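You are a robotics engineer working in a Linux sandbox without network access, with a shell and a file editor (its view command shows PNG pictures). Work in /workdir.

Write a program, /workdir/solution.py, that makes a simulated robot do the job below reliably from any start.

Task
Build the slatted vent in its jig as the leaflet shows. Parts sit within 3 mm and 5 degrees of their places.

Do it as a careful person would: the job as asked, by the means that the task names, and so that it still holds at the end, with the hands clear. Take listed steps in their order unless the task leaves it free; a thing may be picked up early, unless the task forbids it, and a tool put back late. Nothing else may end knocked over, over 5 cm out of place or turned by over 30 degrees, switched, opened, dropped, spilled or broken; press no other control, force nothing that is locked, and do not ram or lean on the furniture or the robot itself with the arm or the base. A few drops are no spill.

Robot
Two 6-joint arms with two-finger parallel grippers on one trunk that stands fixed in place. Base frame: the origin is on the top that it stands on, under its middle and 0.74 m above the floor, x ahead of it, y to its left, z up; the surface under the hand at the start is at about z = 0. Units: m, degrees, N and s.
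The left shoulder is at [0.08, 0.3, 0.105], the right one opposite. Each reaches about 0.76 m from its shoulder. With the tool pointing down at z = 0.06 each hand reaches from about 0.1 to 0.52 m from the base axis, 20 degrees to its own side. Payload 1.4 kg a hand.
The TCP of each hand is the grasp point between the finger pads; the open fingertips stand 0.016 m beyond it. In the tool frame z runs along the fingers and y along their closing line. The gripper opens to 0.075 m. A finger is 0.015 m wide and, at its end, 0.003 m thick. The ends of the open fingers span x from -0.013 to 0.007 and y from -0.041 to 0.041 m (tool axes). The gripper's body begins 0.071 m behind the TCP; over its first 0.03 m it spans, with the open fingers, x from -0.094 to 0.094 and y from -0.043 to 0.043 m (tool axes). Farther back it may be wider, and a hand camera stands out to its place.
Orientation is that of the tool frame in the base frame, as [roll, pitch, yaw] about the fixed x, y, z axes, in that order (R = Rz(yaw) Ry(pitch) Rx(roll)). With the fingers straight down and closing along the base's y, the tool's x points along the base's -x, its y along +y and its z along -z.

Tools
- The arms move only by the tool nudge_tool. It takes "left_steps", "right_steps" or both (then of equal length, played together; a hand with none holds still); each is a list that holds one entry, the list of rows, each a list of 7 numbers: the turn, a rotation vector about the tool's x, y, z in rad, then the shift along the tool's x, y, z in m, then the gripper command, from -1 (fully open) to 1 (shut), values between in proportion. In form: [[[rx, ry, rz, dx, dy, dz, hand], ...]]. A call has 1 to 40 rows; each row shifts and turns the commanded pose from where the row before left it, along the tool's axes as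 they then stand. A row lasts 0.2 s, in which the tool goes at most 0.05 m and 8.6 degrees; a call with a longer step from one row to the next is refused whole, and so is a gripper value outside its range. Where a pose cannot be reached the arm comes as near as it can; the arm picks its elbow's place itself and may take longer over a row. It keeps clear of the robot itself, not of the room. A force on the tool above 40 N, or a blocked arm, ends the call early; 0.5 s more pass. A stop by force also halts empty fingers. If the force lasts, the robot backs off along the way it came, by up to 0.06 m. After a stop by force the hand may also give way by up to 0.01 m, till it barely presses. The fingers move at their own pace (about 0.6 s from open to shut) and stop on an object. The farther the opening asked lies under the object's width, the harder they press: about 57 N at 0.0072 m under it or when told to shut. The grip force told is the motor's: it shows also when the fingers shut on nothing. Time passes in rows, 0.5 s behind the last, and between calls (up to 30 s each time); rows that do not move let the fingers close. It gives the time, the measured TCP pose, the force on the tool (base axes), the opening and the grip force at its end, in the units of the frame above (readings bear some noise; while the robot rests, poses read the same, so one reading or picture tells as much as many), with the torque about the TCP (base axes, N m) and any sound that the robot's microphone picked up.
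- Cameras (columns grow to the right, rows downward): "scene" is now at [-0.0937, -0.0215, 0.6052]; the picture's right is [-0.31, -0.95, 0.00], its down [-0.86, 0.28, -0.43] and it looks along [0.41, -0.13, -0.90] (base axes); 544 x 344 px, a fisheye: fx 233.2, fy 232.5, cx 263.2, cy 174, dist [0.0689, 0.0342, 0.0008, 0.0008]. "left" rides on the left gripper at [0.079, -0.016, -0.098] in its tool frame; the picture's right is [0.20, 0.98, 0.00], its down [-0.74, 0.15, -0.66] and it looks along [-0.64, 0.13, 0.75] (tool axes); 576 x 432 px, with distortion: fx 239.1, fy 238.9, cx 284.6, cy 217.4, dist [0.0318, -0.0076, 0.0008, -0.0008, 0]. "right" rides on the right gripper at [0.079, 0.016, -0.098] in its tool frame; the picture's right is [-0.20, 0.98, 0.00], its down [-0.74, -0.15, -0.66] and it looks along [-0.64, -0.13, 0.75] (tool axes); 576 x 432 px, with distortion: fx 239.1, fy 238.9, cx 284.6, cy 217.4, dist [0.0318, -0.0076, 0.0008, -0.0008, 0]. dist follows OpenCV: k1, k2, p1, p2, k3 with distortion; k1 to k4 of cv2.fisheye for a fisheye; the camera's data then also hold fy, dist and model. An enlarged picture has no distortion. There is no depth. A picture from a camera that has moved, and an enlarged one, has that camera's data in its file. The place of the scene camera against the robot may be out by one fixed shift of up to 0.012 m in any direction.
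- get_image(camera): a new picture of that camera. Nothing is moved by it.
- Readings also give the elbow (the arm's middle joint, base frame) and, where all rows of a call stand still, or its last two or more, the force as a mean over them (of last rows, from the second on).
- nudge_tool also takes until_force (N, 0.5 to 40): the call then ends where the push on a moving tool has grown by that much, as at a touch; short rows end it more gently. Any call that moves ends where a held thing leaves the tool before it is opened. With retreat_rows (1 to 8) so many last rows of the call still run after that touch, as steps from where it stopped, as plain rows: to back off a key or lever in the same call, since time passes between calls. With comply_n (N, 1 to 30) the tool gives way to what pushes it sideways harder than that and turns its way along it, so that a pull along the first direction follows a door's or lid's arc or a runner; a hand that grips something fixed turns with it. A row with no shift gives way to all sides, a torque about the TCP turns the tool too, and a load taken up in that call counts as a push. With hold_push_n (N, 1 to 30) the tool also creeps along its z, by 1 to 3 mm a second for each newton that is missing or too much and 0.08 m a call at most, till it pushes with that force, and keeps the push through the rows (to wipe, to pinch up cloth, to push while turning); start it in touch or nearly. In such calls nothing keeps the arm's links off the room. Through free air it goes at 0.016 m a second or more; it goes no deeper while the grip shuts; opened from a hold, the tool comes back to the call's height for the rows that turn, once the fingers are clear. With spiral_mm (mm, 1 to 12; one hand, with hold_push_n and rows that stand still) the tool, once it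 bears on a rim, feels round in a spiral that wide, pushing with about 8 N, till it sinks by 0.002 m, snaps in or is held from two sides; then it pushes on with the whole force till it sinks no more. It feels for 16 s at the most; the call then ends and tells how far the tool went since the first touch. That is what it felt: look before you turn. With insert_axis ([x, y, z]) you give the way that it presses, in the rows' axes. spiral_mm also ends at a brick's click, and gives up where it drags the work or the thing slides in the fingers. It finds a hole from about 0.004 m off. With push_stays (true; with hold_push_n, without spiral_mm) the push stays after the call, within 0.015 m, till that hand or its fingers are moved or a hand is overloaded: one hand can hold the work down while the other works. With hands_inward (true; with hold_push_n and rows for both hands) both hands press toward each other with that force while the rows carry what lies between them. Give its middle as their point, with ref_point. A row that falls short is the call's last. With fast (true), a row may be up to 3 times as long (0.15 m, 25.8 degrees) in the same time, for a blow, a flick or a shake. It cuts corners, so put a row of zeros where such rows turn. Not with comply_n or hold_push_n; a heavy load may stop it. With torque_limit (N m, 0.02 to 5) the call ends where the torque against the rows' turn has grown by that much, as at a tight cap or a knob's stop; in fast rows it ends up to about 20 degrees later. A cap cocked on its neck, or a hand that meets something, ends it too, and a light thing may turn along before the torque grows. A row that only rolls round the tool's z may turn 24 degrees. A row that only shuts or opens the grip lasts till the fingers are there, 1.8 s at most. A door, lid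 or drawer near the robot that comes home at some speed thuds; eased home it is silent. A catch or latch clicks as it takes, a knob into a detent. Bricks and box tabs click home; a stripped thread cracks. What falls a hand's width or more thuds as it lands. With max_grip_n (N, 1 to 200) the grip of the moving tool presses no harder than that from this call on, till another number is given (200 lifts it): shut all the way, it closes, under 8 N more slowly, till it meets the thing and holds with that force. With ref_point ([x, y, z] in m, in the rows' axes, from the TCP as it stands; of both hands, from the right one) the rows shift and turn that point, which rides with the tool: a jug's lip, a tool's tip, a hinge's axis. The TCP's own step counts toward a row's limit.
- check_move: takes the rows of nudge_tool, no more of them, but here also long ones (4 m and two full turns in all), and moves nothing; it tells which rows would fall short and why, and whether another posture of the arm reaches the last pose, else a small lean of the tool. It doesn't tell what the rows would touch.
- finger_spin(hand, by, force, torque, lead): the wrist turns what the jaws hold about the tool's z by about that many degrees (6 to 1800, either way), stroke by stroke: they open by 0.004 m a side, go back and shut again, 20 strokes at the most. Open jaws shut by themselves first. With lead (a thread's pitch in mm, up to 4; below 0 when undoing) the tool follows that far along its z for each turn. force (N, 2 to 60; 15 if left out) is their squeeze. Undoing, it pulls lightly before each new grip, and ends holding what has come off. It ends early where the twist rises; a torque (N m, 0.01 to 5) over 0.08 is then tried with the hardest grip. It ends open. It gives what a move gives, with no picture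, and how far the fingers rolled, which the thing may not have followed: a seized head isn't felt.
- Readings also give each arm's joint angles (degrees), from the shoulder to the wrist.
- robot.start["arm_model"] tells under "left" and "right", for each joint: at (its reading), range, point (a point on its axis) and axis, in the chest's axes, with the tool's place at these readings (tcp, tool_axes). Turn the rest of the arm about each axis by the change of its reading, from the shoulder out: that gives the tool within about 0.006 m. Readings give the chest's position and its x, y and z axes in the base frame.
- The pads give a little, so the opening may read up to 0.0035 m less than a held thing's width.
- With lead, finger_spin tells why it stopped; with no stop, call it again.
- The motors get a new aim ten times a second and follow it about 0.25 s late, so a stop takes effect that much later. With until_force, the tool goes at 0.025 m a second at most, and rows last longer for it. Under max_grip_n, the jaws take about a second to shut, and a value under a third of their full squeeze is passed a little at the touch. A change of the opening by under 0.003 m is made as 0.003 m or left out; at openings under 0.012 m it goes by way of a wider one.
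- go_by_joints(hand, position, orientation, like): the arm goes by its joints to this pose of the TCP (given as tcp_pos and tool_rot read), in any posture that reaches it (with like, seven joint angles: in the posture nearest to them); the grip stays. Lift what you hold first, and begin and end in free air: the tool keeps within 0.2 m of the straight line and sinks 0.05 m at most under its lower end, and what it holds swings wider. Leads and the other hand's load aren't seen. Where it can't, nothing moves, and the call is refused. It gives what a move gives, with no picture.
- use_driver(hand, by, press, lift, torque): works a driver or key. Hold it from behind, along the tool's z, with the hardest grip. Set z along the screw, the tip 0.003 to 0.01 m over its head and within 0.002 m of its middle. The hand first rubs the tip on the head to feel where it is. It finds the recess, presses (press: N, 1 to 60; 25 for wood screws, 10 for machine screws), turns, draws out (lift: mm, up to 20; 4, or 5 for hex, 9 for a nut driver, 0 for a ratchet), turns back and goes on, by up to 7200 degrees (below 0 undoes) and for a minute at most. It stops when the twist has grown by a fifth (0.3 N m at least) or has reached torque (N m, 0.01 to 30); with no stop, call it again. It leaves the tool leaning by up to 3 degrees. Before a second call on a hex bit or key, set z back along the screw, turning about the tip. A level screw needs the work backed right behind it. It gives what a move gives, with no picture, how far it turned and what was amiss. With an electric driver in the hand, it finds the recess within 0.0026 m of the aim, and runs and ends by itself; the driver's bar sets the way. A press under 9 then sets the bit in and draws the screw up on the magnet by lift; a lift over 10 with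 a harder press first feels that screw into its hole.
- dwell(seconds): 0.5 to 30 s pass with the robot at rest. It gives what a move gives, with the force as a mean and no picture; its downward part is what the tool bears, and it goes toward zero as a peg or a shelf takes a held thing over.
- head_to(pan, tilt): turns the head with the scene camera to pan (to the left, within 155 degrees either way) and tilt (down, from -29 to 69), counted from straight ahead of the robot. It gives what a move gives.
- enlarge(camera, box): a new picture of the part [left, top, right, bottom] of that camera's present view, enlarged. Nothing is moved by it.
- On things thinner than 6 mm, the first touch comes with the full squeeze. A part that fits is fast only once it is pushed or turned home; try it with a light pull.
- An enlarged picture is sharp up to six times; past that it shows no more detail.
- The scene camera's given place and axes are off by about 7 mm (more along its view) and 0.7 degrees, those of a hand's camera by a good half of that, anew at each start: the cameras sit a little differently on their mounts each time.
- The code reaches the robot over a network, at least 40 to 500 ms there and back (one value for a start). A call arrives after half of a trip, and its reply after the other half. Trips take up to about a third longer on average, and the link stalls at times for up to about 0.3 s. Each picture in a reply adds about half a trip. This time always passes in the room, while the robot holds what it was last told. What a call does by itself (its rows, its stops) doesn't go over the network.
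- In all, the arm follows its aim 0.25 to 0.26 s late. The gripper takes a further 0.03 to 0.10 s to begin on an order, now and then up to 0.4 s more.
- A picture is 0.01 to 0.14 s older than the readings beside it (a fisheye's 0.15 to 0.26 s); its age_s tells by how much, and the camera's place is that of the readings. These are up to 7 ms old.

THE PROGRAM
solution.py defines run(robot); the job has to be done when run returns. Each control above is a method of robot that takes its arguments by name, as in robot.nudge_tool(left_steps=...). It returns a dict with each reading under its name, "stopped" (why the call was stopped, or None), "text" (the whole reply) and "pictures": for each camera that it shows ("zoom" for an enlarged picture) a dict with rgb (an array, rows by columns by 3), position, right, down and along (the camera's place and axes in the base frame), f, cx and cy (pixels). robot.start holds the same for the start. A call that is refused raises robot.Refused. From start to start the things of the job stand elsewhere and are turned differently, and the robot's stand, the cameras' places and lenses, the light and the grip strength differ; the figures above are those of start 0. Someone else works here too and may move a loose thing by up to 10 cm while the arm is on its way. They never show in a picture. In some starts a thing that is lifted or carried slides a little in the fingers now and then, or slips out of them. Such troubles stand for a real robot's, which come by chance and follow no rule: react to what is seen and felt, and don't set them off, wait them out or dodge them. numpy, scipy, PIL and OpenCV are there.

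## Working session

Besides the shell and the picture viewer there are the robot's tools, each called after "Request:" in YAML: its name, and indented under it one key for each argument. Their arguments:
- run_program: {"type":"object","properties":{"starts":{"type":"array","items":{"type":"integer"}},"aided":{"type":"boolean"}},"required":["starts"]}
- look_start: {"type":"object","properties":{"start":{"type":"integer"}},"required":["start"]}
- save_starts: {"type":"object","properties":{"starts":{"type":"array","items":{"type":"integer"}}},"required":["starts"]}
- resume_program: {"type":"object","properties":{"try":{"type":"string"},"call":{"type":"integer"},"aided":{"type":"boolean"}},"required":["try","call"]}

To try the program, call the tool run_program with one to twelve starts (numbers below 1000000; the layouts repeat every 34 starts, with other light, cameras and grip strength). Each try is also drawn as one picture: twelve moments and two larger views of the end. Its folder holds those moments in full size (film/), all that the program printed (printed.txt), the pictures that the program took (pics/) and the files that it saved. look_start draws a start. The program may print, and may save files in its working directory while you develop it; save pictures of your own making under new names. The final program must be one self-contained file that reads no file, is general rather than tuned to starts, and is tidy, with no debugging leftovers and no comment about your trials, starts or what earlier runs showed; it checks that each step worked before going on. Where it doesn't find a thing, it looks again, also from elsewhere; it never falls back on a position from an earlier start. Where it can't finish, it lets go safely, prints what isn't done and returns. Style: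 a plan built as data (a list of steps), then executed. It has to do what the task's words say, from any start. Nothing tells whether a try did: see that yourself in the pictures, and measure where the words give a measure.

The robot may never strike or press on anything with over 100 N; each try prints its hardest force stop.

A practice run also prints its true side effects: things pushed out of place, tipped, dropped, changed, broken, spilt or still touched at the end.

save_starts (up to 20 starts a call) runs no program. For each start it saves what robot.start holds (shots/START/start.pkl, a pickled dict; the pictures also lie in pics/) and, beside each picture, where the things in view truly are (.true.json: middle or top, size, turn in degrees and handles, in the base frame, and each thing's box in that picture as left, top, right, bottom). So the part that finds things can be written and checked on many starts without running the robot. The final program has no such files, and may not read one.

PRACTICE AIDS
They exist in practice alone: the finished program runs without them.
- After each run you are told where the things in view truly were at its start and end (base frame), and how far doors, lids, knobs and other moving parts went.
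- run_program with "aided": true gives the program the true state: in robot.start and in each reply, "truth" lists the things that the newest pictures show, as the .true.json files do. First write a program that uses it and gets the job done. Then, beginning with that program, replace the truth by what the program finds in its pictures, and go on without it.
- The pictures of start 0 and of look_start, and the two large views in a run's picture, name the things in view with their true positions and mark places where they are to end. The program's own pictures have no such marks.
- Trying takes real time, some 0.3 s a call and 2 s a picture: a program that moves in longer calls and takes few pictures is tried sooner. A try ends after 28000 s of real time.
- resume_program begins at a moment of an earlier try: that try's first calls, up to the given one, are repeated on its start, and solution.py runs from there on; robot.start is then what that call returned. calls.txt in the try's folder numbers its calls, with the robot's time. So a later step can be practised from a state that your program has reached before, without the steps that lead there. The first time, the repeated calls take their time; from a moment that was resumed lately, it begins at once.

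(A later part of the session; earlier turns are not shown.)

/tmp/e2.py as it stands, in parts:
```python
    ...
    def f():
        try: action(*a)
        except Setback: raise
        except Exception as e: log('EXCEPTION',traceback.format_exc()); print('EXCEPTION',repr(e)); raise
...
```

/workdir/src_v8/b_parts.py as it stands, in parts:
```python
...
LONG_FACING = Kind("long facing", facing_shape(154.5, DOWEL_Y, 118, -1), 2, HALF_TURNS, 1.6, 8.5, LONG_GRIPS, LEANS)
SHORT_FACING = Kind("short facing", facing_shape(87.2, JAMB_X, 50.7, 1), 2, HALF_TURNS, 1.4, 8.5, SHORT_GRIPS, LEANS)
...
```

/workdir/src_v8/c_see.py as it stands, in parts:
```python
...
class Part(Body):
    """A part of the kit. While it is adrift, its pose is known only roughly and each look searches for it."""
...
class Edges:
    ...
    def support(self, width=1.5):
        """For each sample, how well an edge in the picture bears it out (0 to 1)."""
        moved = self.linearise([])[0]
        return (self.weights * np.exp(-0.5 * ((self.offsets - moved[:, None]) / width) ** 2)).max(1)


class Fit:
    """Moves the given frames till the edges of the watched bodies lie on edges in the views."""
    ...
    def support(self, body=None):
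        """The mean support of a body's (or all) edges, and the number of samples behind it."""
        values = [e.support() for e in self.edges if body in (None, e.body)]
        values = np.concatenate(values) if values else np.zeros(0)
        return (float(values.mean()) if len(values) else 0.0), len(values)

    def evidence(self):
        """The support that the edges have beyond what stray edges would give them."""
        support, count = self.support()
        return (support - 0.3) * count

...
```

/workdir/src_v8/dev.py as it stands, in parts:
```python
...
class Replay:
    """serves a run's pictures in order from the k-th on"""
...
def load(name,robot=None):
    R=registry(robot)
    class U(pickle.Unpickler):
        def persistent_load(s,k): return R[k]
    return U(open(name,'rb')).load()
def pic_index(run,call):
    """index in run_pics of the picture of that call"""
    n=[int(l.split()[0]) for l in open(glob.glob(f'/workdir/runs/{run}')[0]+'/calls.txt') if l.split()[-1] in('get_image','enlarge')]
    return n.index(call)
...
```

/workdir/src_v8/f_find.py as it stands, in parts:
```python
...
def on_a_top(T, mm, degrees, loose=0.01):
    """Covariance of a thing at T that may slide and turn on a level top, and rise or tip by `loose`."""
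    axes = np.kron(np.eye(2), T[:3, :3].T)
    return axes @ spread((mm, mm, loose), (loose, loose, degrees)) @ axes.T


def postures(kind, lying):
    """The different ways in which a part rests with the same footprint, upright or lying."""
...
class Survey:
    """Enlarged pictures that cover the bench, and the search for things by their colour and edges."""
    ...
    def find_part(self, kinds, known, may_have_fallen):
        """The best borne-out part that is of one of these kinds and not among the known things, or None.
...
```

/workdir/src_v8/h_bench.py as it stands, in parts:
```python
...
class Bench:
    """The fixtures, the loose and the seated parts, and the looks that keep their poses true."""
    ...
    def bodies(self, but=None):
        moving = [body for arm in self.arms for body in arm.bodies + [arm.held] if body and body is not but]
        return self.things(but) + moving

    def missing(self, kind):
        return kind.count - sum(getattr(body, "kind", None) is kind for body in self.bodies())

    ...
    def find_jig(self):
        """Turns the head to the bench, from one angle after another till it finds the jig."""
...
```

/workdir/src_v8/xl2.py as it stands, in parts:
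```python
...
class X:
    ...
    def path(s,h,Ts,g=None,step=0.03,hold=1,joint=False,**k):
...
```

View /workdir/pics/m.png

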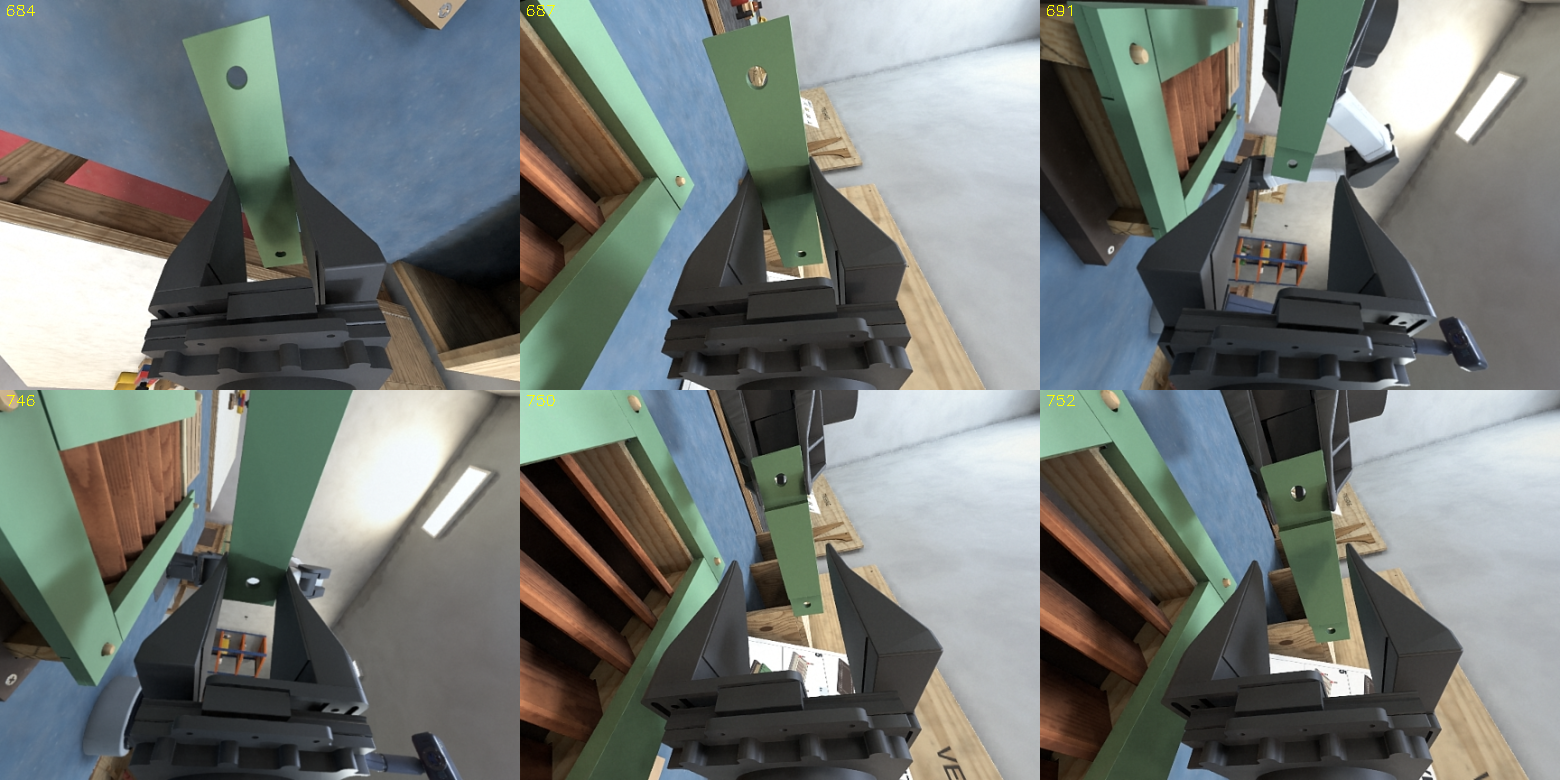

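```bash
cd /workdir; cat > /tmp/f1.py <<'EOF'
# first survey of unaided runs: how the facings are read
exec(open('/workdir/src/dev.py').read())
for run in sys.argv[1:]:
    if os.path.exists(f'runs/{run}/log.txt'):
        B,views=load(sorted(glob.glob(f'runs/{run}/survey_*.pkl'),key=lambda f:int(f.split('_')[-1][:-4]))[0]); S=Survey(views,[],B.jig)
        B.loose=[p for p in B.loose if p.shape.colour!='green']
    else:
        calls=[l.split() for l in open(f'runs/{run}/calls.txt')]
        first=[int(c[0]) for c in calls if c[-1]=='enlarge'][0]
        R=Replay(run,pic_index(run,first)-1); B=Bench(R,[]); got=[]
        B.find_missing=lambda s,**k:got.append(s); B.find_jig(); S=got[0]; views=S.views
    while p:=S.find_part([k for k in (LONG_FACING,SHORT_FACING) if B.missing(k)>0],B.bodies(),False): B.loose.append(p)
    out=[]
    for p in B.loose:
        if p.shape.colour!='green': continue
        others=B.bodies(but=p); ev={}
        for flip in postures(p.kind,False):
            r=Part(p.kind,p.T@flip,p.parent,on_a_top(p.T,4,3)); f=Fit(views,[r],others+[r],[r]).run((4,)); ev[r.T[2,2]>0]=(f.evidence(),*f.support())
        out.append('%s%s y%.2f %.0f-%.0f=%.0f'%(p.name[0],'' if p.T[2,2]>0 else ' FLIPPED',p.T[1,3],ev[True][0],ev[False][0],ev[True][0]-ev[False][0]))
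    print(run,' | '.join(out),flush=True)
EOF
(python3 /tmp/f1.py $(ls runs | grep -E "^033") $(ls runs | grep -E "^028") >/tmp/a0 2>&1 & python3 /tmp/f1.py $(ls runs | grep -E "^032") $(ls runs | grep -E "^025") >/tmp/a1 2>&1; wait); cat /tmp/a0 /tmp/a1; grep -l "/tmp/jc" /tmp/j*.py
```

```text
033_start67 s y-0.45 121-49=72 | l y0.36 131-73=57 | s y-0.24 89-36=53 | l y0.52 54-22=32
033_start79 l y0.33 180-106=74 | s y-0.37 129-64=65 | s y-0.33 113-55=59 | l y0.43 101-37=64
033_start80 l y0.21 177-110=67 | l y0.31 170-96=74 | s y-0.49 118-55=63 | s y-0.64 32-24=8
033_start81 l y0.32 193-115=78 | l y0.39 144-79=65 | s y-0.30 105-41=64 | s y-0.51 68-26=42
033_start82 s y-0.41 164-68=95 | l y0.32 191-112=79 | s y-0.29 115-52=63 | l y0.45 102-33=69
033_start83 s y-0.34 121-46=75 | s y-0.34 117-52=65 | l y0.36 101-51=51 | l y0.48 82-37=45
033_start84 l y0.36 185-106=80 | s y-0.29 115-50=65 | s y-0.40 128-51=77 | l y0.43 113-60=52
033_start85 l y0.32 204-125=79 | s y-0.36 121-62=59 | s y-0.34 116-58=58 | l y0.49 62-43=20
033_start86 l y0.31 204-120=83 | s y-0.40 149-56=92 | s y-0.36 127-61=66 | l y0.44 122-54=69
033_start87 l y0.38 202-123=80 | s y-0.41 158-61=97 | l y0.25 187-113=74 | s y-0.31 107-47=60
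033_start88 l y0.23 183-114=69 | s y-0.45 150-69=81 | s y-0.39 145-58=87 | l y0.35 144-80=64
033_start89 l y0.31 169-91=78 | s y-0.36 121-58=63 | s y-0.35 113-47=66 | l y0.45 81-44=37
028_start54 l y0.23 208-134=73 | s y-0.40 162-69=93 | s y-0.46 147-68=79 | l y0.34 154-94=60
028_start55 l y0.31 182-111=71 | s y-0.35 118-55=62 | s y-0.36 119-55=64 | l y0.45 90-51=39
028_start56 l y0.38 159-99=60 | s y-0.29 105-44=61 | s y-0.20 81-39=42 | l y0.51 51-33=18
028_start57 l y0.28 174-109=64 | s y-0.41 141-56=85 | s y-0.35 115-56=59 | l y0.41 49-32=17
028_start58 l y0.30 165-93=72 | l y0.36 127-80=47 | s y-0.27 95-36=59 | s y-0.52 34-13=22
028_start59 s y-0.26 109-40=69 | l y0.33 130-66=64 | s y-0.30 107-48=59 | l y0.41 115-61=54
028_start60 s y-0.31 110-49=61 | s y-0.31 114-52=62 | l y0.34 127-75=52 | l y0.51 76-43=32
028_start61 l y0.23 184-116=69 | l y0.31 191-109=82 | s y-0.39 144-53=91 | s y-0.59 77-28=48
028_start62 l y0.26 200-126=74 | s y-0.39 139-52=87 | s y-0.35 130-56=74 | l y0.36 92-59=33
028_start63 s y-0.46 136-59=76 | l y0.37 163-94=69 | l y0.24 156-90=67 | s y-0.42 126-56=69
028_start64 l y0.32 208-124=84 | s y-0.33 128-60=68 | l y0.41 117-54=63 | s y-0.08 79-39=41
028_start65 l y0.31 170-95=75 | s y-0.37 135-50=85 | l y0.47 96-67=29 | s y-0.30 95-28=66
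032_start32 l y0.38 141-81=60 | s y-0.29 103-44=60 | s y-0.24 89-32=57 | l y0.47 73-30=43
032_start33 s y-0.45 127-54=73 | l y0.36 144-81=62 | s y-0.25 91-32=59 | l y0.51 65-32=33
032_start66 l y0.36 153-95=59 | s y-0.31 105-46=59 | s y-0.25 91-33=58 | l y0.46 74-34=40
032_start67 s y-0.45 120-46=74 | l y0.36 130-72=58 | s y-0.24 88-36=51 | l y0.52 58-25=33
032_start69 s y-0.34 121-57=64 | s y-0.48 117-54=64 | l y0.33 128-63=65 | l y0.49 41-26=15
032_start72 l y0.24 207-134=73 | l y0.34 175-109=66 | s y-0.46 150-64=86 | s y-0.40 139-41=97
032_start73 l y0.34 176-101=75 | s y-0.35 134-60=74 | s y-0.28 110-42=68 | l y0.44 45-29=16
032_start74 l y0.28 187-113=74 | s y-0.36 129-57=72 | s y-0.39 127-50=77 | l y0.40 109-48=61
032_start75 l y0.32 158-86=72 | s y-0.29 95-36=59 | s y-0.50 78-41=37 | l y0.50 82-33=49
032_start76 l y0.33 195-115=80 | s y-0.27 100-35=64 | s y-0.51 75-31=44 | l y0.48 83-40=44
032_start77 l y0.32 180-110=70 | s y-0.34 116-56=59 | l y0.40 89-41=48 | s y-0.14 74-20=54
032_start78 l y0.28 167-99=68 | s y-0.35 125-59=66 | s y-0.39 125-28=97 | l y0.41 97-36=62
025_start20 l y0.22 207-128=79 | s y-0.40 155-61=94 | s y-0.47 140-68=72 | l y0.34 140-78=61
025_start21 l y0.31 177-107=70 | s y-0.35 117-55=62 | s y-0.36 115-56=59 | l y0.45 75-39=36
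025_start22 l y0.38 146-88=58 | s y-0.28 105-44=61 | s y-0.20 83-43=40 | l y0.51 47-29=18
025_start23 l y0.28 175-112=63 | s y-0.41 143-57=87 | s y-0.35 118-54=64 | l y0.41 52-34=19
025_start24 l y0.30 185-104=81 | l y0.36 123-80=43 | s y-0.27 103-39=65 | s y-0.52 38-15=23
025_start25 l y0.33 140-70=70 | l y0.41 125-67=58 | s y-0.27 104-43=62 | s y-0.30 103-48=55
025_start26 s y-0.32 117-53=64 | s y-0.31 119-56=63 | l y0.33 145-87=58 | l y0.51 75-44=31
025_start27 l y0.23 188-120=68 | l y0.32 187-108=78 | s y-0.38 140-60=80 | s y-0.59 75-30=45
025_start28 l y0.27 181-110=71 | s y-0.33 119-56=64 | s y-0.37 119-50=69 | l y0.38 55-33=22
025_start29 l y0.37 185-109=76 | l y0.23 185-116=69 | s y-0.46 144-68=76 | s y-0.42 136-62=74
025_start30 l y0.33 189-111=78 | s y-0.32 126-59=68 | l y0.42 121-54=67 | s y-0.07 82-42=41
025_start31 l y0.32 175-96=80 | s y-0.36 119-47=72 | s y-0.29 99-44=56 | l y0.48 98-69=29
/tmp/j10.py
/tmp/j2.py
/tmp/j3.py
/tmp/j5.py
```

```bash
cd /workdir; ls; wc -l src/*.py; cmp solution.py /tmp/solution_v8.py && echo same; grep -n "def best_reading" -A70 src/*.py | head -150
```

```text
ev
lg
lg2
pics
runs
shots
sm
solution.py
src
src_v1
src_v2
src_v3
src_v4
src_v5
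src_v6
src_v7
src_v8
start0
   206 src/a_geom.py
   138 src/b_parts.py
     9 src/build.py
   302 src/c_see.py
    61 src/d_kin.py
   195 src/debug.py
    65 src/dev.py
   265 src/e_arm.py
     4 src/ed.py
   306 src/f_find.py
    61 src/g_plan.py
   319 src/h_bench.py
   447 src/i_grip.py
   406 src/j_do.py
    21 src/kin0.py
    14 src/mont.py
    49 src/sim0.py
     7 src/truth.py
    13 src/x10.py
    16 src/x8.py
    23 src/x9.py
    45 src/xl2.py
    44 src/xlib.py
  3016 total
same
src/f_find.py:80:def best_reading(views, part, others, kinds):
src/f_find.py-81-    """Of the kinds and postures that have a part's outline, the one that the views bear out best, with its fit."""
src/f_find.py-82-    def evidence(reading, fit):
src/f_find.py-83-        return fit.evidence() + (2 * shading(views, reading, others) if is_jamb(reading) else 0)
src/f_find.py-84-
src/f_find.py-85-    readings = [Part(kind, part.T @ flip, part.parent, part.cov) for kind in kinds for flip in postures(kind, False)]
src/f_find.py-86-    return max(((reading, fit_reading(views, reading, others)) for reading in readings),
src/f_find.py-87-               key=lambda pair: evidence(*pair))
src/f_find.py-88-
src/f_find.py-89-
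src/f_find.py-90-class Survey:
src/f_find.py-91-    """Enlarged pictures that cover the bench, and the search for things by their colour and edges."""
src/f_find.py-92-
src/f_find.py-93-    FLOORS = np.array([0, JIG_TOP, (JIG_TOP + FRAME_TOP) / 2, FRAME_TOP]) * MM
src/f_find.py-94-
src/f_find.py-95-    def __init__(self, views, mistaken, jig):
src/f_find.py-96-        self.views, self.mistaken, self.jig = views, mistaken, jig
src/f_find.py-97-        self.eye = views[0].camera.world[:3, 3]
src/f_find.py-98-        features = [np.dstack([chroma(view.rgb), np.log(view.rgb.mean(2) + 12)]) for view in views]
src/f_find.py-99-        seen = np.concatenate([self._from_above(view, image, 0)[0][::8, ::8].reshape(-1, 3)
src/f_find.py-100-                               for view, image in zip(views, features)])
src/f_find.py-101-        seen = seen[seen.any(1)]
src/f_find.py-102-        blue = seen[:, 0] < np.percentile(seen[:, 0], 5) + 0.2
src/f_find.py-103-        bench = np.median(seen[blue], axis=0)
src/f_find.py-104-        self.odds = []
src/f_find.py-105-        for view, image in zip(views, features):
src/f_find.py-106-            odds = {colour: np.exp(-0.5 * (((image - bench - mean) / sd) ** 2).sum(2)).astype(np.float32)
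src/f_find.py-107-                    for colour, (mean, sd) in COLOURS.items()}
src/f_find.py-108-            total = sum(odds.values()) + 1e-4
src/f_find.py-109-            self.odds.append({colour: value / total for colour, value in odds.items()})
src/f_find.py-110-            is_overexposed_wood = (view.rgb[:, :, 0] > OVEREXPOSED) & (view.rgb[:, :, 2] < view.rgb[:, :, 0] - 5)
src/f_find.py-111-            self.odds[-1]["pine"][is_overexposed_wood] = 1
src/f_find.py-112-
src/f_find.py-113-    @staticmethod
src/f_find.py-114-    def _from_above(view, image, height):
src/f_find.py-115-        """An image laid out over the bench's cells at a height, and which cells it covers."""
src/f_find.py-116-        C = view.camera.world
src/f_find.py-117-        ahead = C[:2, 3] + C[:2, 2] * (height - C[2, 3]) / C[2, 2]
src/f_find.py-118-        points = np.c_[ahead + box(both(0.05), both(0.05), [0])[:, :2], np.full(4, height)]
src/f_find.py-119-        cells = (points[:, 1::-1] - (BENCH_Y[0], BENCH_X[0])) / CELL
src/f_find.py-120-        warp = cv2.getPerspectiveTransform(np.float32(view.pixels_of(points)), np.float32(cells))
src/f_find.py-121-        return [cv2.warpPerspective(np.float32(layer), warp, (len(BENCH_Y), len(BENCH_X)))
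src/f_find.py-122-                for layer in (image, np.ones(image.shape[:2]))]
src/f_find.py-123-
src/f_find.py-124-    def _plan(self, masks, height):
src/f_find.py-125-        """The masks seen from above. Once the jig is known, the shelves and what lies beside the bench are left out."""
src/f_find.py-126-        layers, covers = zip(*[self._from_above(view, mask, height) for view, mask in zip(self.views, masks)])
src/f_find.py-127-        plan = np.float32(sum(layers) / np.maximum(sum(covers), 1))
src/f_find.py-128-        if self.jig:
src/f_find.py-129-            y = self.eye[1] + (BENCH_Y - self.eye[1]) / (1 - height / self.eye[2]) - self.jig.T[1, 3]
src/f_find.py-130-            plan *= (BENCH_X - self.jig.T[0, 3] < BENCH_AREA[0])[:, None] & (y > BENCH_AREA[1]) & (y < BENCH_AREA[2])
src/f_find.py-131-        return plan
src/f_find.py-132-
src/f_find.py-133-    def _masks(self, colours, known):
src/f_find.py-134-        """Where each view shows the colours; what known things cover counts neither for nor against."""
src/f_find.py-135-        masks = [sum(odds[colour] for colour in colours) for odds in self.odds]
src/f_find.py-136-        for view, mask in zip(self.views, masks):
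src/f_find.py-137-            for body in known:
src/f_find.py-138-                if apply(inv(view.camera.world), body.corners())[:, 2].min() > 0.02:
src/f_find.py-139-                    outline = cv2.convexHull(np.int32(np.rint(view.pixels_of(body.corners()))))
src/f_find.py-140-                    cover = cv2.fillConvexPoly(np.zeros(mask.shape, np.uint8), outline, 1) > 0
src/f_find.py-141-                    mask[cover] = (np.minimum if body.shape.colour in colours else np.maximum)(mask[cover], 0.35)
src/f_find.py-142-        return masks
src/f_find.py-143-
src/f_find.py-144-    def footprints(self, colours, size, floor, known, count):
src/f_find.py-145-        """The likeliest places (x, y, yaw) of a block of these colours and this size, standing on a floor."""
src/f_find.py-146-        masks = self._masks(colours, known)
src/f_find.py-147-        plan = np.min([self._plan(masks, floor + share * size[2]) for share in (0.1, 0.5, 0.95)], axis=0)
src/f_find.py-148-        rows, columns = np.nonzero(cv2.blur(plan, (3, 3)) > 0.55)
src/f_find.py-149-        if not len(rows):
src/f_find.py-150-            return []
```

```bash
cd /workdir; cat src/h_bench.py
```

```text
# ---------------------------------------------------------------- what is known of the bench

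class Bench:
    """The fixtures, the loose and the seated parts, and the looks that keep their poses true."""

    HEAD_ANGLES = ((0, 57), (-12, 62), (12, 52))
    SURVEY_STRIPS = (-0.52, -0.18, 0.1, 0.4)
    CLEARLY_ABSENT, CLEARLY_THERE = -4, 3

    def __init__(self, robot, arms):
        self.robot, self.arms = robot, arms
        self.fixtures = [Body("stand", shape, pose(), exact=False) for shape in STAND]
        self.loose, self.seated, self.mistaken = [], {}, []
        self.jig = self.scene = self.lens = None
        self.has_changed = False

    def things(self, but=None):
        return [thing for thing in self.fixtures + self.loose + list(self.seated.values()) if thing is not but]

    def bodies(self, but=None):
        moving = [body for arm in self.arms for body in arm.bodies + [arm.held] if body and body is not but]
        return self.things(but) + moving

    def missing(self, kind):
        return kind.count - sum(getattr(body, "kind", None) is kind for body in self.bodies())

    def misses_any(self):
        return any(self.missing(kind) > 0 for kind in KIT)

    def forget(self, part):
        """Notes that a loose part is not where it was thought to be."""
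        self.loose.remove(part)
        part.attach(None, part.cov)
        self.mistaken.append(part)

    def doubt(self, parts):
        """Forgets these parts, and all others on the bench that could have been taken for them."""
        for part in parts:
            self.forget(part)
            self.loose = [other for other in self.loose
                          if other in parts or other.parent or other.shape.colour != part.shape.colour
                          or other.is_adrift < part.is_adrift]

    def seat(self, step):
        """Where the step's part belongs, given how the parts that take it have come to lie."""
        home = self.jig.T @ step.home
        if not step.anchors:
            return home
        planned = np.array([apply(self.jig.T, point) for _, point in step.anchors])
        actual = np.array([apply(self.seated[host].world @ inv(STEPS[host].home), point)
                           for host, point in step.anchors])
        (a, b), (c, d) = (planned[-1] - planned[0])[:2], (actual[-1] - actual[0])[:2]
        twist = rot("z", np.arctan2(a * d - b * c, a * c + b * d) / DEG)
        return pose(actual.mean(0) * (1, 1, 0)) @ twist @ pose(-planned.mean(0) * (1, 1, 0)) @ home

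    def way_out(self, step):
        return self.jig.T[:3, :3] @ step.way_out

    def is_home(self, step):
        part = self.seated.get(step.name)
        return part is not None and part.stand_out < (3 if part.presses < 3 else 4.5) * MM

    def headroom(self, part):
        """How far a part can safely be raised, in view of the shelves."""
        shelves, points = [body for body in self.fixtures if body.name == "shelf"], apply(part.world, part.shape.points)
        is_beneath = Obstacles(shelves).distances(points * (1, 1, 0) + SHELF_UNDERSIDE * UP, floor=False).min() < 0.012
        return SHELF_UNDERSIDE - 0.02 - points[:, 2].max() if is_beneath else np.inf

    def free_places(self, kind):
        """The poses at which the kind's holder, if it has one, can take a part."""
        places = [fixture.T @ place for holder in HOLDERS for fixture in self.fixtures for place in holder.places
                  if holder.kind is kind and fixture.name == holder.name]
        return [T for T in places if all(apart(T, part.world)[0] > 0.015 for part in self.loose)]

    def presence(self, part, views):
        """How much better the views are explained with the part than without it."""
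        others, around = self.bodies(but=part), [thing for thing in self.things(but=part) if thing.exact]
        return (Fit(views, around + [part], others + [part], []).run((3,)).evidence()
                - Fit(views, around, others, []).run((3,)).evidence())

    # -- with the scene camera

    def zoom(self, points, margin=0.0):
        """An enlarged scene view that holds the given points."""
        points = (points[:, None] + box(both(margin), both(margin), [0])).reshape(-1, 3)
        pixels = project(self.lens, apply(inv(self.scene.T), points))
        size = np.array(self.lens["rgb"].shape[1::-1])
        low = np.clip(pixels.min(0), 0, size - 20)
        high = np.clip(pixels.max(0), low + 20, size)
        picture = self.robot.enlarge(camera="scene", box=[int(edge) for edge in (*low, *high)])
        return View(picture["pictures"]["zoom"], self.scene)

    def _overview(self):
        views = [self.zoom(box((0.12, 0.6), (y - 0.19, y + 0.19), (0, 0.05))) for y in self.SURVEY_STRIPS]
        return Survey(views, self.mistaken, self.jig)

    def find_jig(self):
        """Turns the head to the bench, from one angle after another till it finds the jig."""
        for pan, tilt in self.HEAD_ANGLES:
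            self.robot.head_to(pan=pan, tilt=tilt)
            self.robot.dwell(seconds=0.5)
            self.lens = self.robot.get_image(camera="scene")["pictures"]["scene"]
            self.scene = Frame(camera_pose(self.lens), cov=spread((6, 6, 8), 0.8))
            survey = self._overview()
            found = survey.find_fixture("jig", JIG, [], camera=self.scene)
            if found:
                self.jig = survey.jig = found[0]
                self.scene.cov = spread(0.3, 0.03)
                found += [Body("shelf", shape, pose(), self.jig, exact=False) for shape in SHELVES]
                self.fixtures += [body for body in found + [survey.find_leaflet()] if body]
                return self.find_missing(survey, may_have_fallen=False)
        raise Setback("the jig is not to be seen")

    def survey(self):
        """Looks over the whole bench: forgets the parts that have gone, and searches for them."""
        survey = self._overview()
        self.has_changed = False
        self.loose = [part for part in self.loose if part.parent or self._still_there(survey, part)]
        self.find_missing(survey)

    def _still_there(self, survey, part):
        fit = Fit(survey.views, [part], self.bodies(), [part]).run((6, 4))
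        fit.undo()
        return fit.support()[0] > 0.36 and survey.filling(part, self.things(but=part)) > 0.6

    def find_missing(self, survey, may_have_fallen=True):
        """Searches a survey for the holders and the parts whose places are not known."""
        def find(kinds):
            while part := survey.find_part([kind for kind in kinds if self.missing(kind) > 0],
                                           self.bodies(), may_have_fallen):
                self.loose.append(part)

        for colour in ("pine", "green"):
            find([kind for kind in KIT if kind.shape.colour == colour and kind is not DOWEL])
        for holder in HOLDERS:
            self._find_holder(survey, holder)
            find([holder.kind])

    def _find_holder(self, survey, holder):
        fixture = next((body for body in self.fixtures if body.name == holder.name), None)
        if fixture is None:
            found = survey.find_fixture(holder.name, holder.shape, self.bodies(), holder) or []
            self.fixtures += found[:1]
            parts = found[1:]
        elif self.missing(holder.kind) > 0:
            views = [self.zoom(fixture.corners(), 0.02)]
            parts = [Part(holder.kind, inv(fixture.T) @ T, fixture) for T in self.free_places(holder.kind)]
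            parts = [part for part in parts if self.presence(part, views) > self.CLEARLY_THERE]
        else:
            parts = []
        for part in parts[:self.missing(holder.kind)]:
            part.cov = spread((0.4, 0.3, 0.05), (0.8, 0.8 if part.kind is DOWEL else 0.05, 0.2))
            self.loose.append(part)

    def _frame_survey(self):
        return Survey([self.zoom(apply(self.jig.T, box(both(0.12), both(0.19), (0, 0.08))))], [], self.jig)

    def check_frame(self):
        """Forgets the seated parts that have left their seats; tells whether all are still there.

        The last parts are checked first, as they vouch for those that they lie on and hide.
        """
        survey, parts = self._frame_survey(), list(self.seated.values())
        Fit(survey.views, [self.jig] + parts, self.bodies(), [self.scene] + parts).run((5, 3))
        for name in reversed(STEPS):
            if name in self.seated and self._has_left(survey, self.seated[name]):
                print(f"The {name} has left its seat.")
                del self.seated[name]
        return len(self.seated) == len(parts)

    def _has_left(self, survey, part):
        others, above = self.bodies(but=part), part.world[None, :3, 3] + (part.shape.high[2] + 3 * MM) * UP
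        is_covered = Obstacles(others).distances(above)[0] < 0
        return not is_covered and (self.presence(part, survey.views) < 3 * self.CLEARLY_ABSENT
                                   or survey.colour_seen(part, others, 1) < 0.15)

    def find_in_seat(self, step, least):
        """Counts a missing part as seated if its colour shows in the step's guides with a presence above `least`."""
        if step.name in self.seated or self.missing(step.kind) <= 0 or not self._is_ready_for(step):
            return
        part = Part(step.kind, shifted(self.seat(step), self.way_out(step) * 0.8))
        if (self._fit_in_guides(part, step, [self.zoom(part.corners(), 0.04)]) > least
                and self._frame_survey().colour_seen(part, self.bodies(), 1) > 0.6):
            self.seated[step.name] = part

    def _is_ready_for(self, step):
        """Whether the parts that take the step's part are there, and no other part has its place."""
        return (all(host in self.seated for host, _ in step.anchors)
                and Obstacles(self.loose).distances(self.seat(step)[None, :3, 3], floor=False)[0] > 0)

    def _fit_in_guides(self, part, step, views):
        """Fits a part somewhere between where it is thought to be and the step's seat; gives its presence there."""
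        home, axis = self.seat(step), unit(self.way_out(step))
        home = min((home @ twin for twin in step.kind.twins), key=lambda T: apart(T, part.T)[1])
        farthest = max((part.T[:3, 3] - home[:3, 3]) @ axis, 0)
        length, width, _ = part.shape.high
        hanging = [rot(about, sign * min(3 * MM / half / DEG, 10)) for about, half in (("y", length), ("x", width))
                   for sign in (-1, 1)]
        guesses = ([part.T] + [shifted(home, axis * out) for out in np.arange(0, farthest + 2 * MM, 4 * MM)]
                   + [shifted(home @ tilt, axis * 3 * MM) for tilt in hanging if step.nestle.any()])
        bodies, scores = self.bodies(but=part) + [part], []
        for T in guesses:
            part.T, part.cov = T, spread(0.7, 0.5)
            Fit(views, [part], bodies, [part]).run((5, 3))
            scores.append((self.presence(part, views), part.T))
        presence, part.T = max(scores, key=lambda entry: entry[0])
        part.cov, part.stand_out = spread(0.3, 0.15), ((part.corners() - apply(home, part.shape.corners)) @ axis).max()
        return presence

    # -- with a hand's camera

    def look(self, arm, near=None):
        """Fits the hand's pose, what it holds and the things round it; the scene camera helps at the points `near`."""
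        views, bodies, eye = [arm.view()], self.bodies(), arm.camera.world[:3, 3]
        offered = [other.held for other in self.arms if other.held and other.held.is_adrift]
        watched = [thing for thing in self.things() + offered if thing.exact
                   and np.linalg.norm(thing.corners() - eye, axis=1).min() < 0.4]
        adrift = [thing for thing in watched if getattr(thing, "is_adrift", False)]
        doubt = np.sqrt(np.trace(arm.tool.cov[:3, :3])) / 0.12 + np.sqrt(np.trace(arm.tool.cov[3:, 3:]))
        reach = int(np.clip(2.5 * doubt * views[0].lens["f"], 12, 50))
        Fit(views, [thing for thing in watched if thing not in adrift], bodies, [arm.tool]).run((reach, 6), search=True)
        if near is not None:
            views.append(self.zoom(near, 0.035))
        for part in adrift:
            Fit(views, [part], bodies, [part]).run((20, 6), search=True)
        held = [arm.held] if arm.held else []
        if held:
            self._follow_load(arm.held, views, bodies)
        movable = [thing for thing in watched if thing is not self.jig] + held + [self.scene] * (len(views) - 1)
        fit = Fit(views, watched + held, bodies, [arm.tool] + movable).run((5, 3))
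        arm.tool.cov = fit.cov_of(arm.tool)
        arm.learn()
        for part in self.loose:
            support, count = fit.support(part)
            if part.parent is None and count >= 40 and support < 0.3 and not part.was_missed:
                self.has_changed = part.was_missed = True
        return fit

    def survey_by_hand(self, arm):
        self.find_missing(Survey([arm.plain_view()], self.mistaken, self.jig))

    @staticmethod
    def _follow_load(part, views, bodies):
        """Puts a held part where it was gripped or last slid to, unless the views clearly show a new slide."""
        def evidence_at(T):
            part.T = T
            return Fit(views, [part], bodies, [part]).run((5,)).evidence()

        evidence, grip = max(((evidence_at(T), T) for T in part.grips), key=lambda entry: entry[0])
        cov, sideways = part.cov, min(5, part.shape.high[0] / MM / 2)
        part.T, part.cov = grip, cov + spread_from(pose(-FINGERTIP) @ grip, spread((sideways, 0, 5), (0, 4, 0)))
        slid = Fit(views, [part], bodies, [part]).run((24, 8, 5), search=True)
        if slid.support()[0] > 0.38 and slid.evidence() > evidence + 0.1 * abs(evidence) + 3:
            grip = step_pose(step_between(pose(), part.T @ inv(grip)) * (1, 0, 1, 0, 1, 0)) @ grip
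            part.grips[1:] = [grip]
        part.T, part.cov = grip, cov

    def watch_load(self, arm, near=None):
        """Looks, and makes sure that the part is still in the fingers."""
        if not arm.has_load:
            raise Setback(f"the {arm.held.name} has slipped out")
        return self.look(arm, near)

    def watch_offer(self, arm, giver):
        """Looks, and makes sure that the part which the other hand offers is there."""
        fit = self.look(arm)
        if fit.support(giver.held)[0] < 0.25 or not giver.has_load:
            raise Setback(f"the {giver.held.name} is not to be seen in the {giver.hand} hand")
        return fit

    def check_reading(self, part, views):
        """Makes sure that a jamb is the one it was taken for, and that way round; else takes it for what it is."""
        def is_unchanged(kind, flip):
            return kind is part.kind and flip is BOX_TURNS[0]

        def evidence(kind, flip):
            reading = Part(kind, part.T @ flip, part.parent, spread((5, 1, 1), (1, 0.7, 0.7)))
            return (fit_reading(views, reading, others).evidence() + 1.5 * shading(views, reading, others, due=0.33)
                    + 15 * (kind is part.kind) + 35 * is_unchanged(kind, flip))

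        if not is_jamb(part):
            return
        others = self.bodies(but=part)
        kinds = [kind for kind in look_alikes(part.kind) if self.seated.get(kind.name, part) is part]
        kind, flip = max(itertools.product(kinds, BOX_TURNS), key=lambda reading: evidence(*reading))
        if not is_unchanged(kind, flip):
            self.loose = [other for other in self.loose if other is part or other.kind is not kind]
            if self.seated.pop(part.name, None):
                self.loose.append(part)
            part.reread(kind, flip)
            raise Setback(f"the {part.name} had been misread")

    @staticmethod
    def take(arm, part):
        """Notes that the fingers have closed on the part, which puts it midway between their pads."""
        part.attach(arm.tool, None)
        normal = max(part.T[:3, 1:3].T, key=lambda axis: abs(axis[1]))
        square = pose(FINGERTIP) @ pose(rotation=turn(np.cross(normal, (0, np.sign(normal[1]), 0)))) @ pose(-FINGERTIP)
        part.T = square @ part.T
        part.T[1, 3] = 0
        lengthwise = np.clip(part.shape.high[0] / MM / 70, 0.8, 1.6)
        doubt = spread((lengthwise, 0.3, 0.7), (0.4, 0.6, 0.3))
        part.cov = spread_from(pose(-FINGERTIP) @ part.T, doubt)
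        part.grips, part.is_adrift, arm.held = [part.T], False, part

    def check_seated(self, arm, step):
        """Makes sure that a part which has been let go is in its seat, and finds how far it still stands out."""
        part = self.seated[step.name]
        released = part.T
        part.T = min((self.seat(step) @ twin for twin in step.kind.twins), key=lambda T: apart(T, released)[1])
        part.cov = spread(0.7, 0.5)
        views = self.look(arm, part.corners()).views
        part.T = released
        if self._fit_in_guides(part, step, views) < self.CLEARLY_ABSENT:
            del self.seated[step.name]
            raise Setback(f"the {step.name} is not in its seat")
        self.check_reading(part, views)
```

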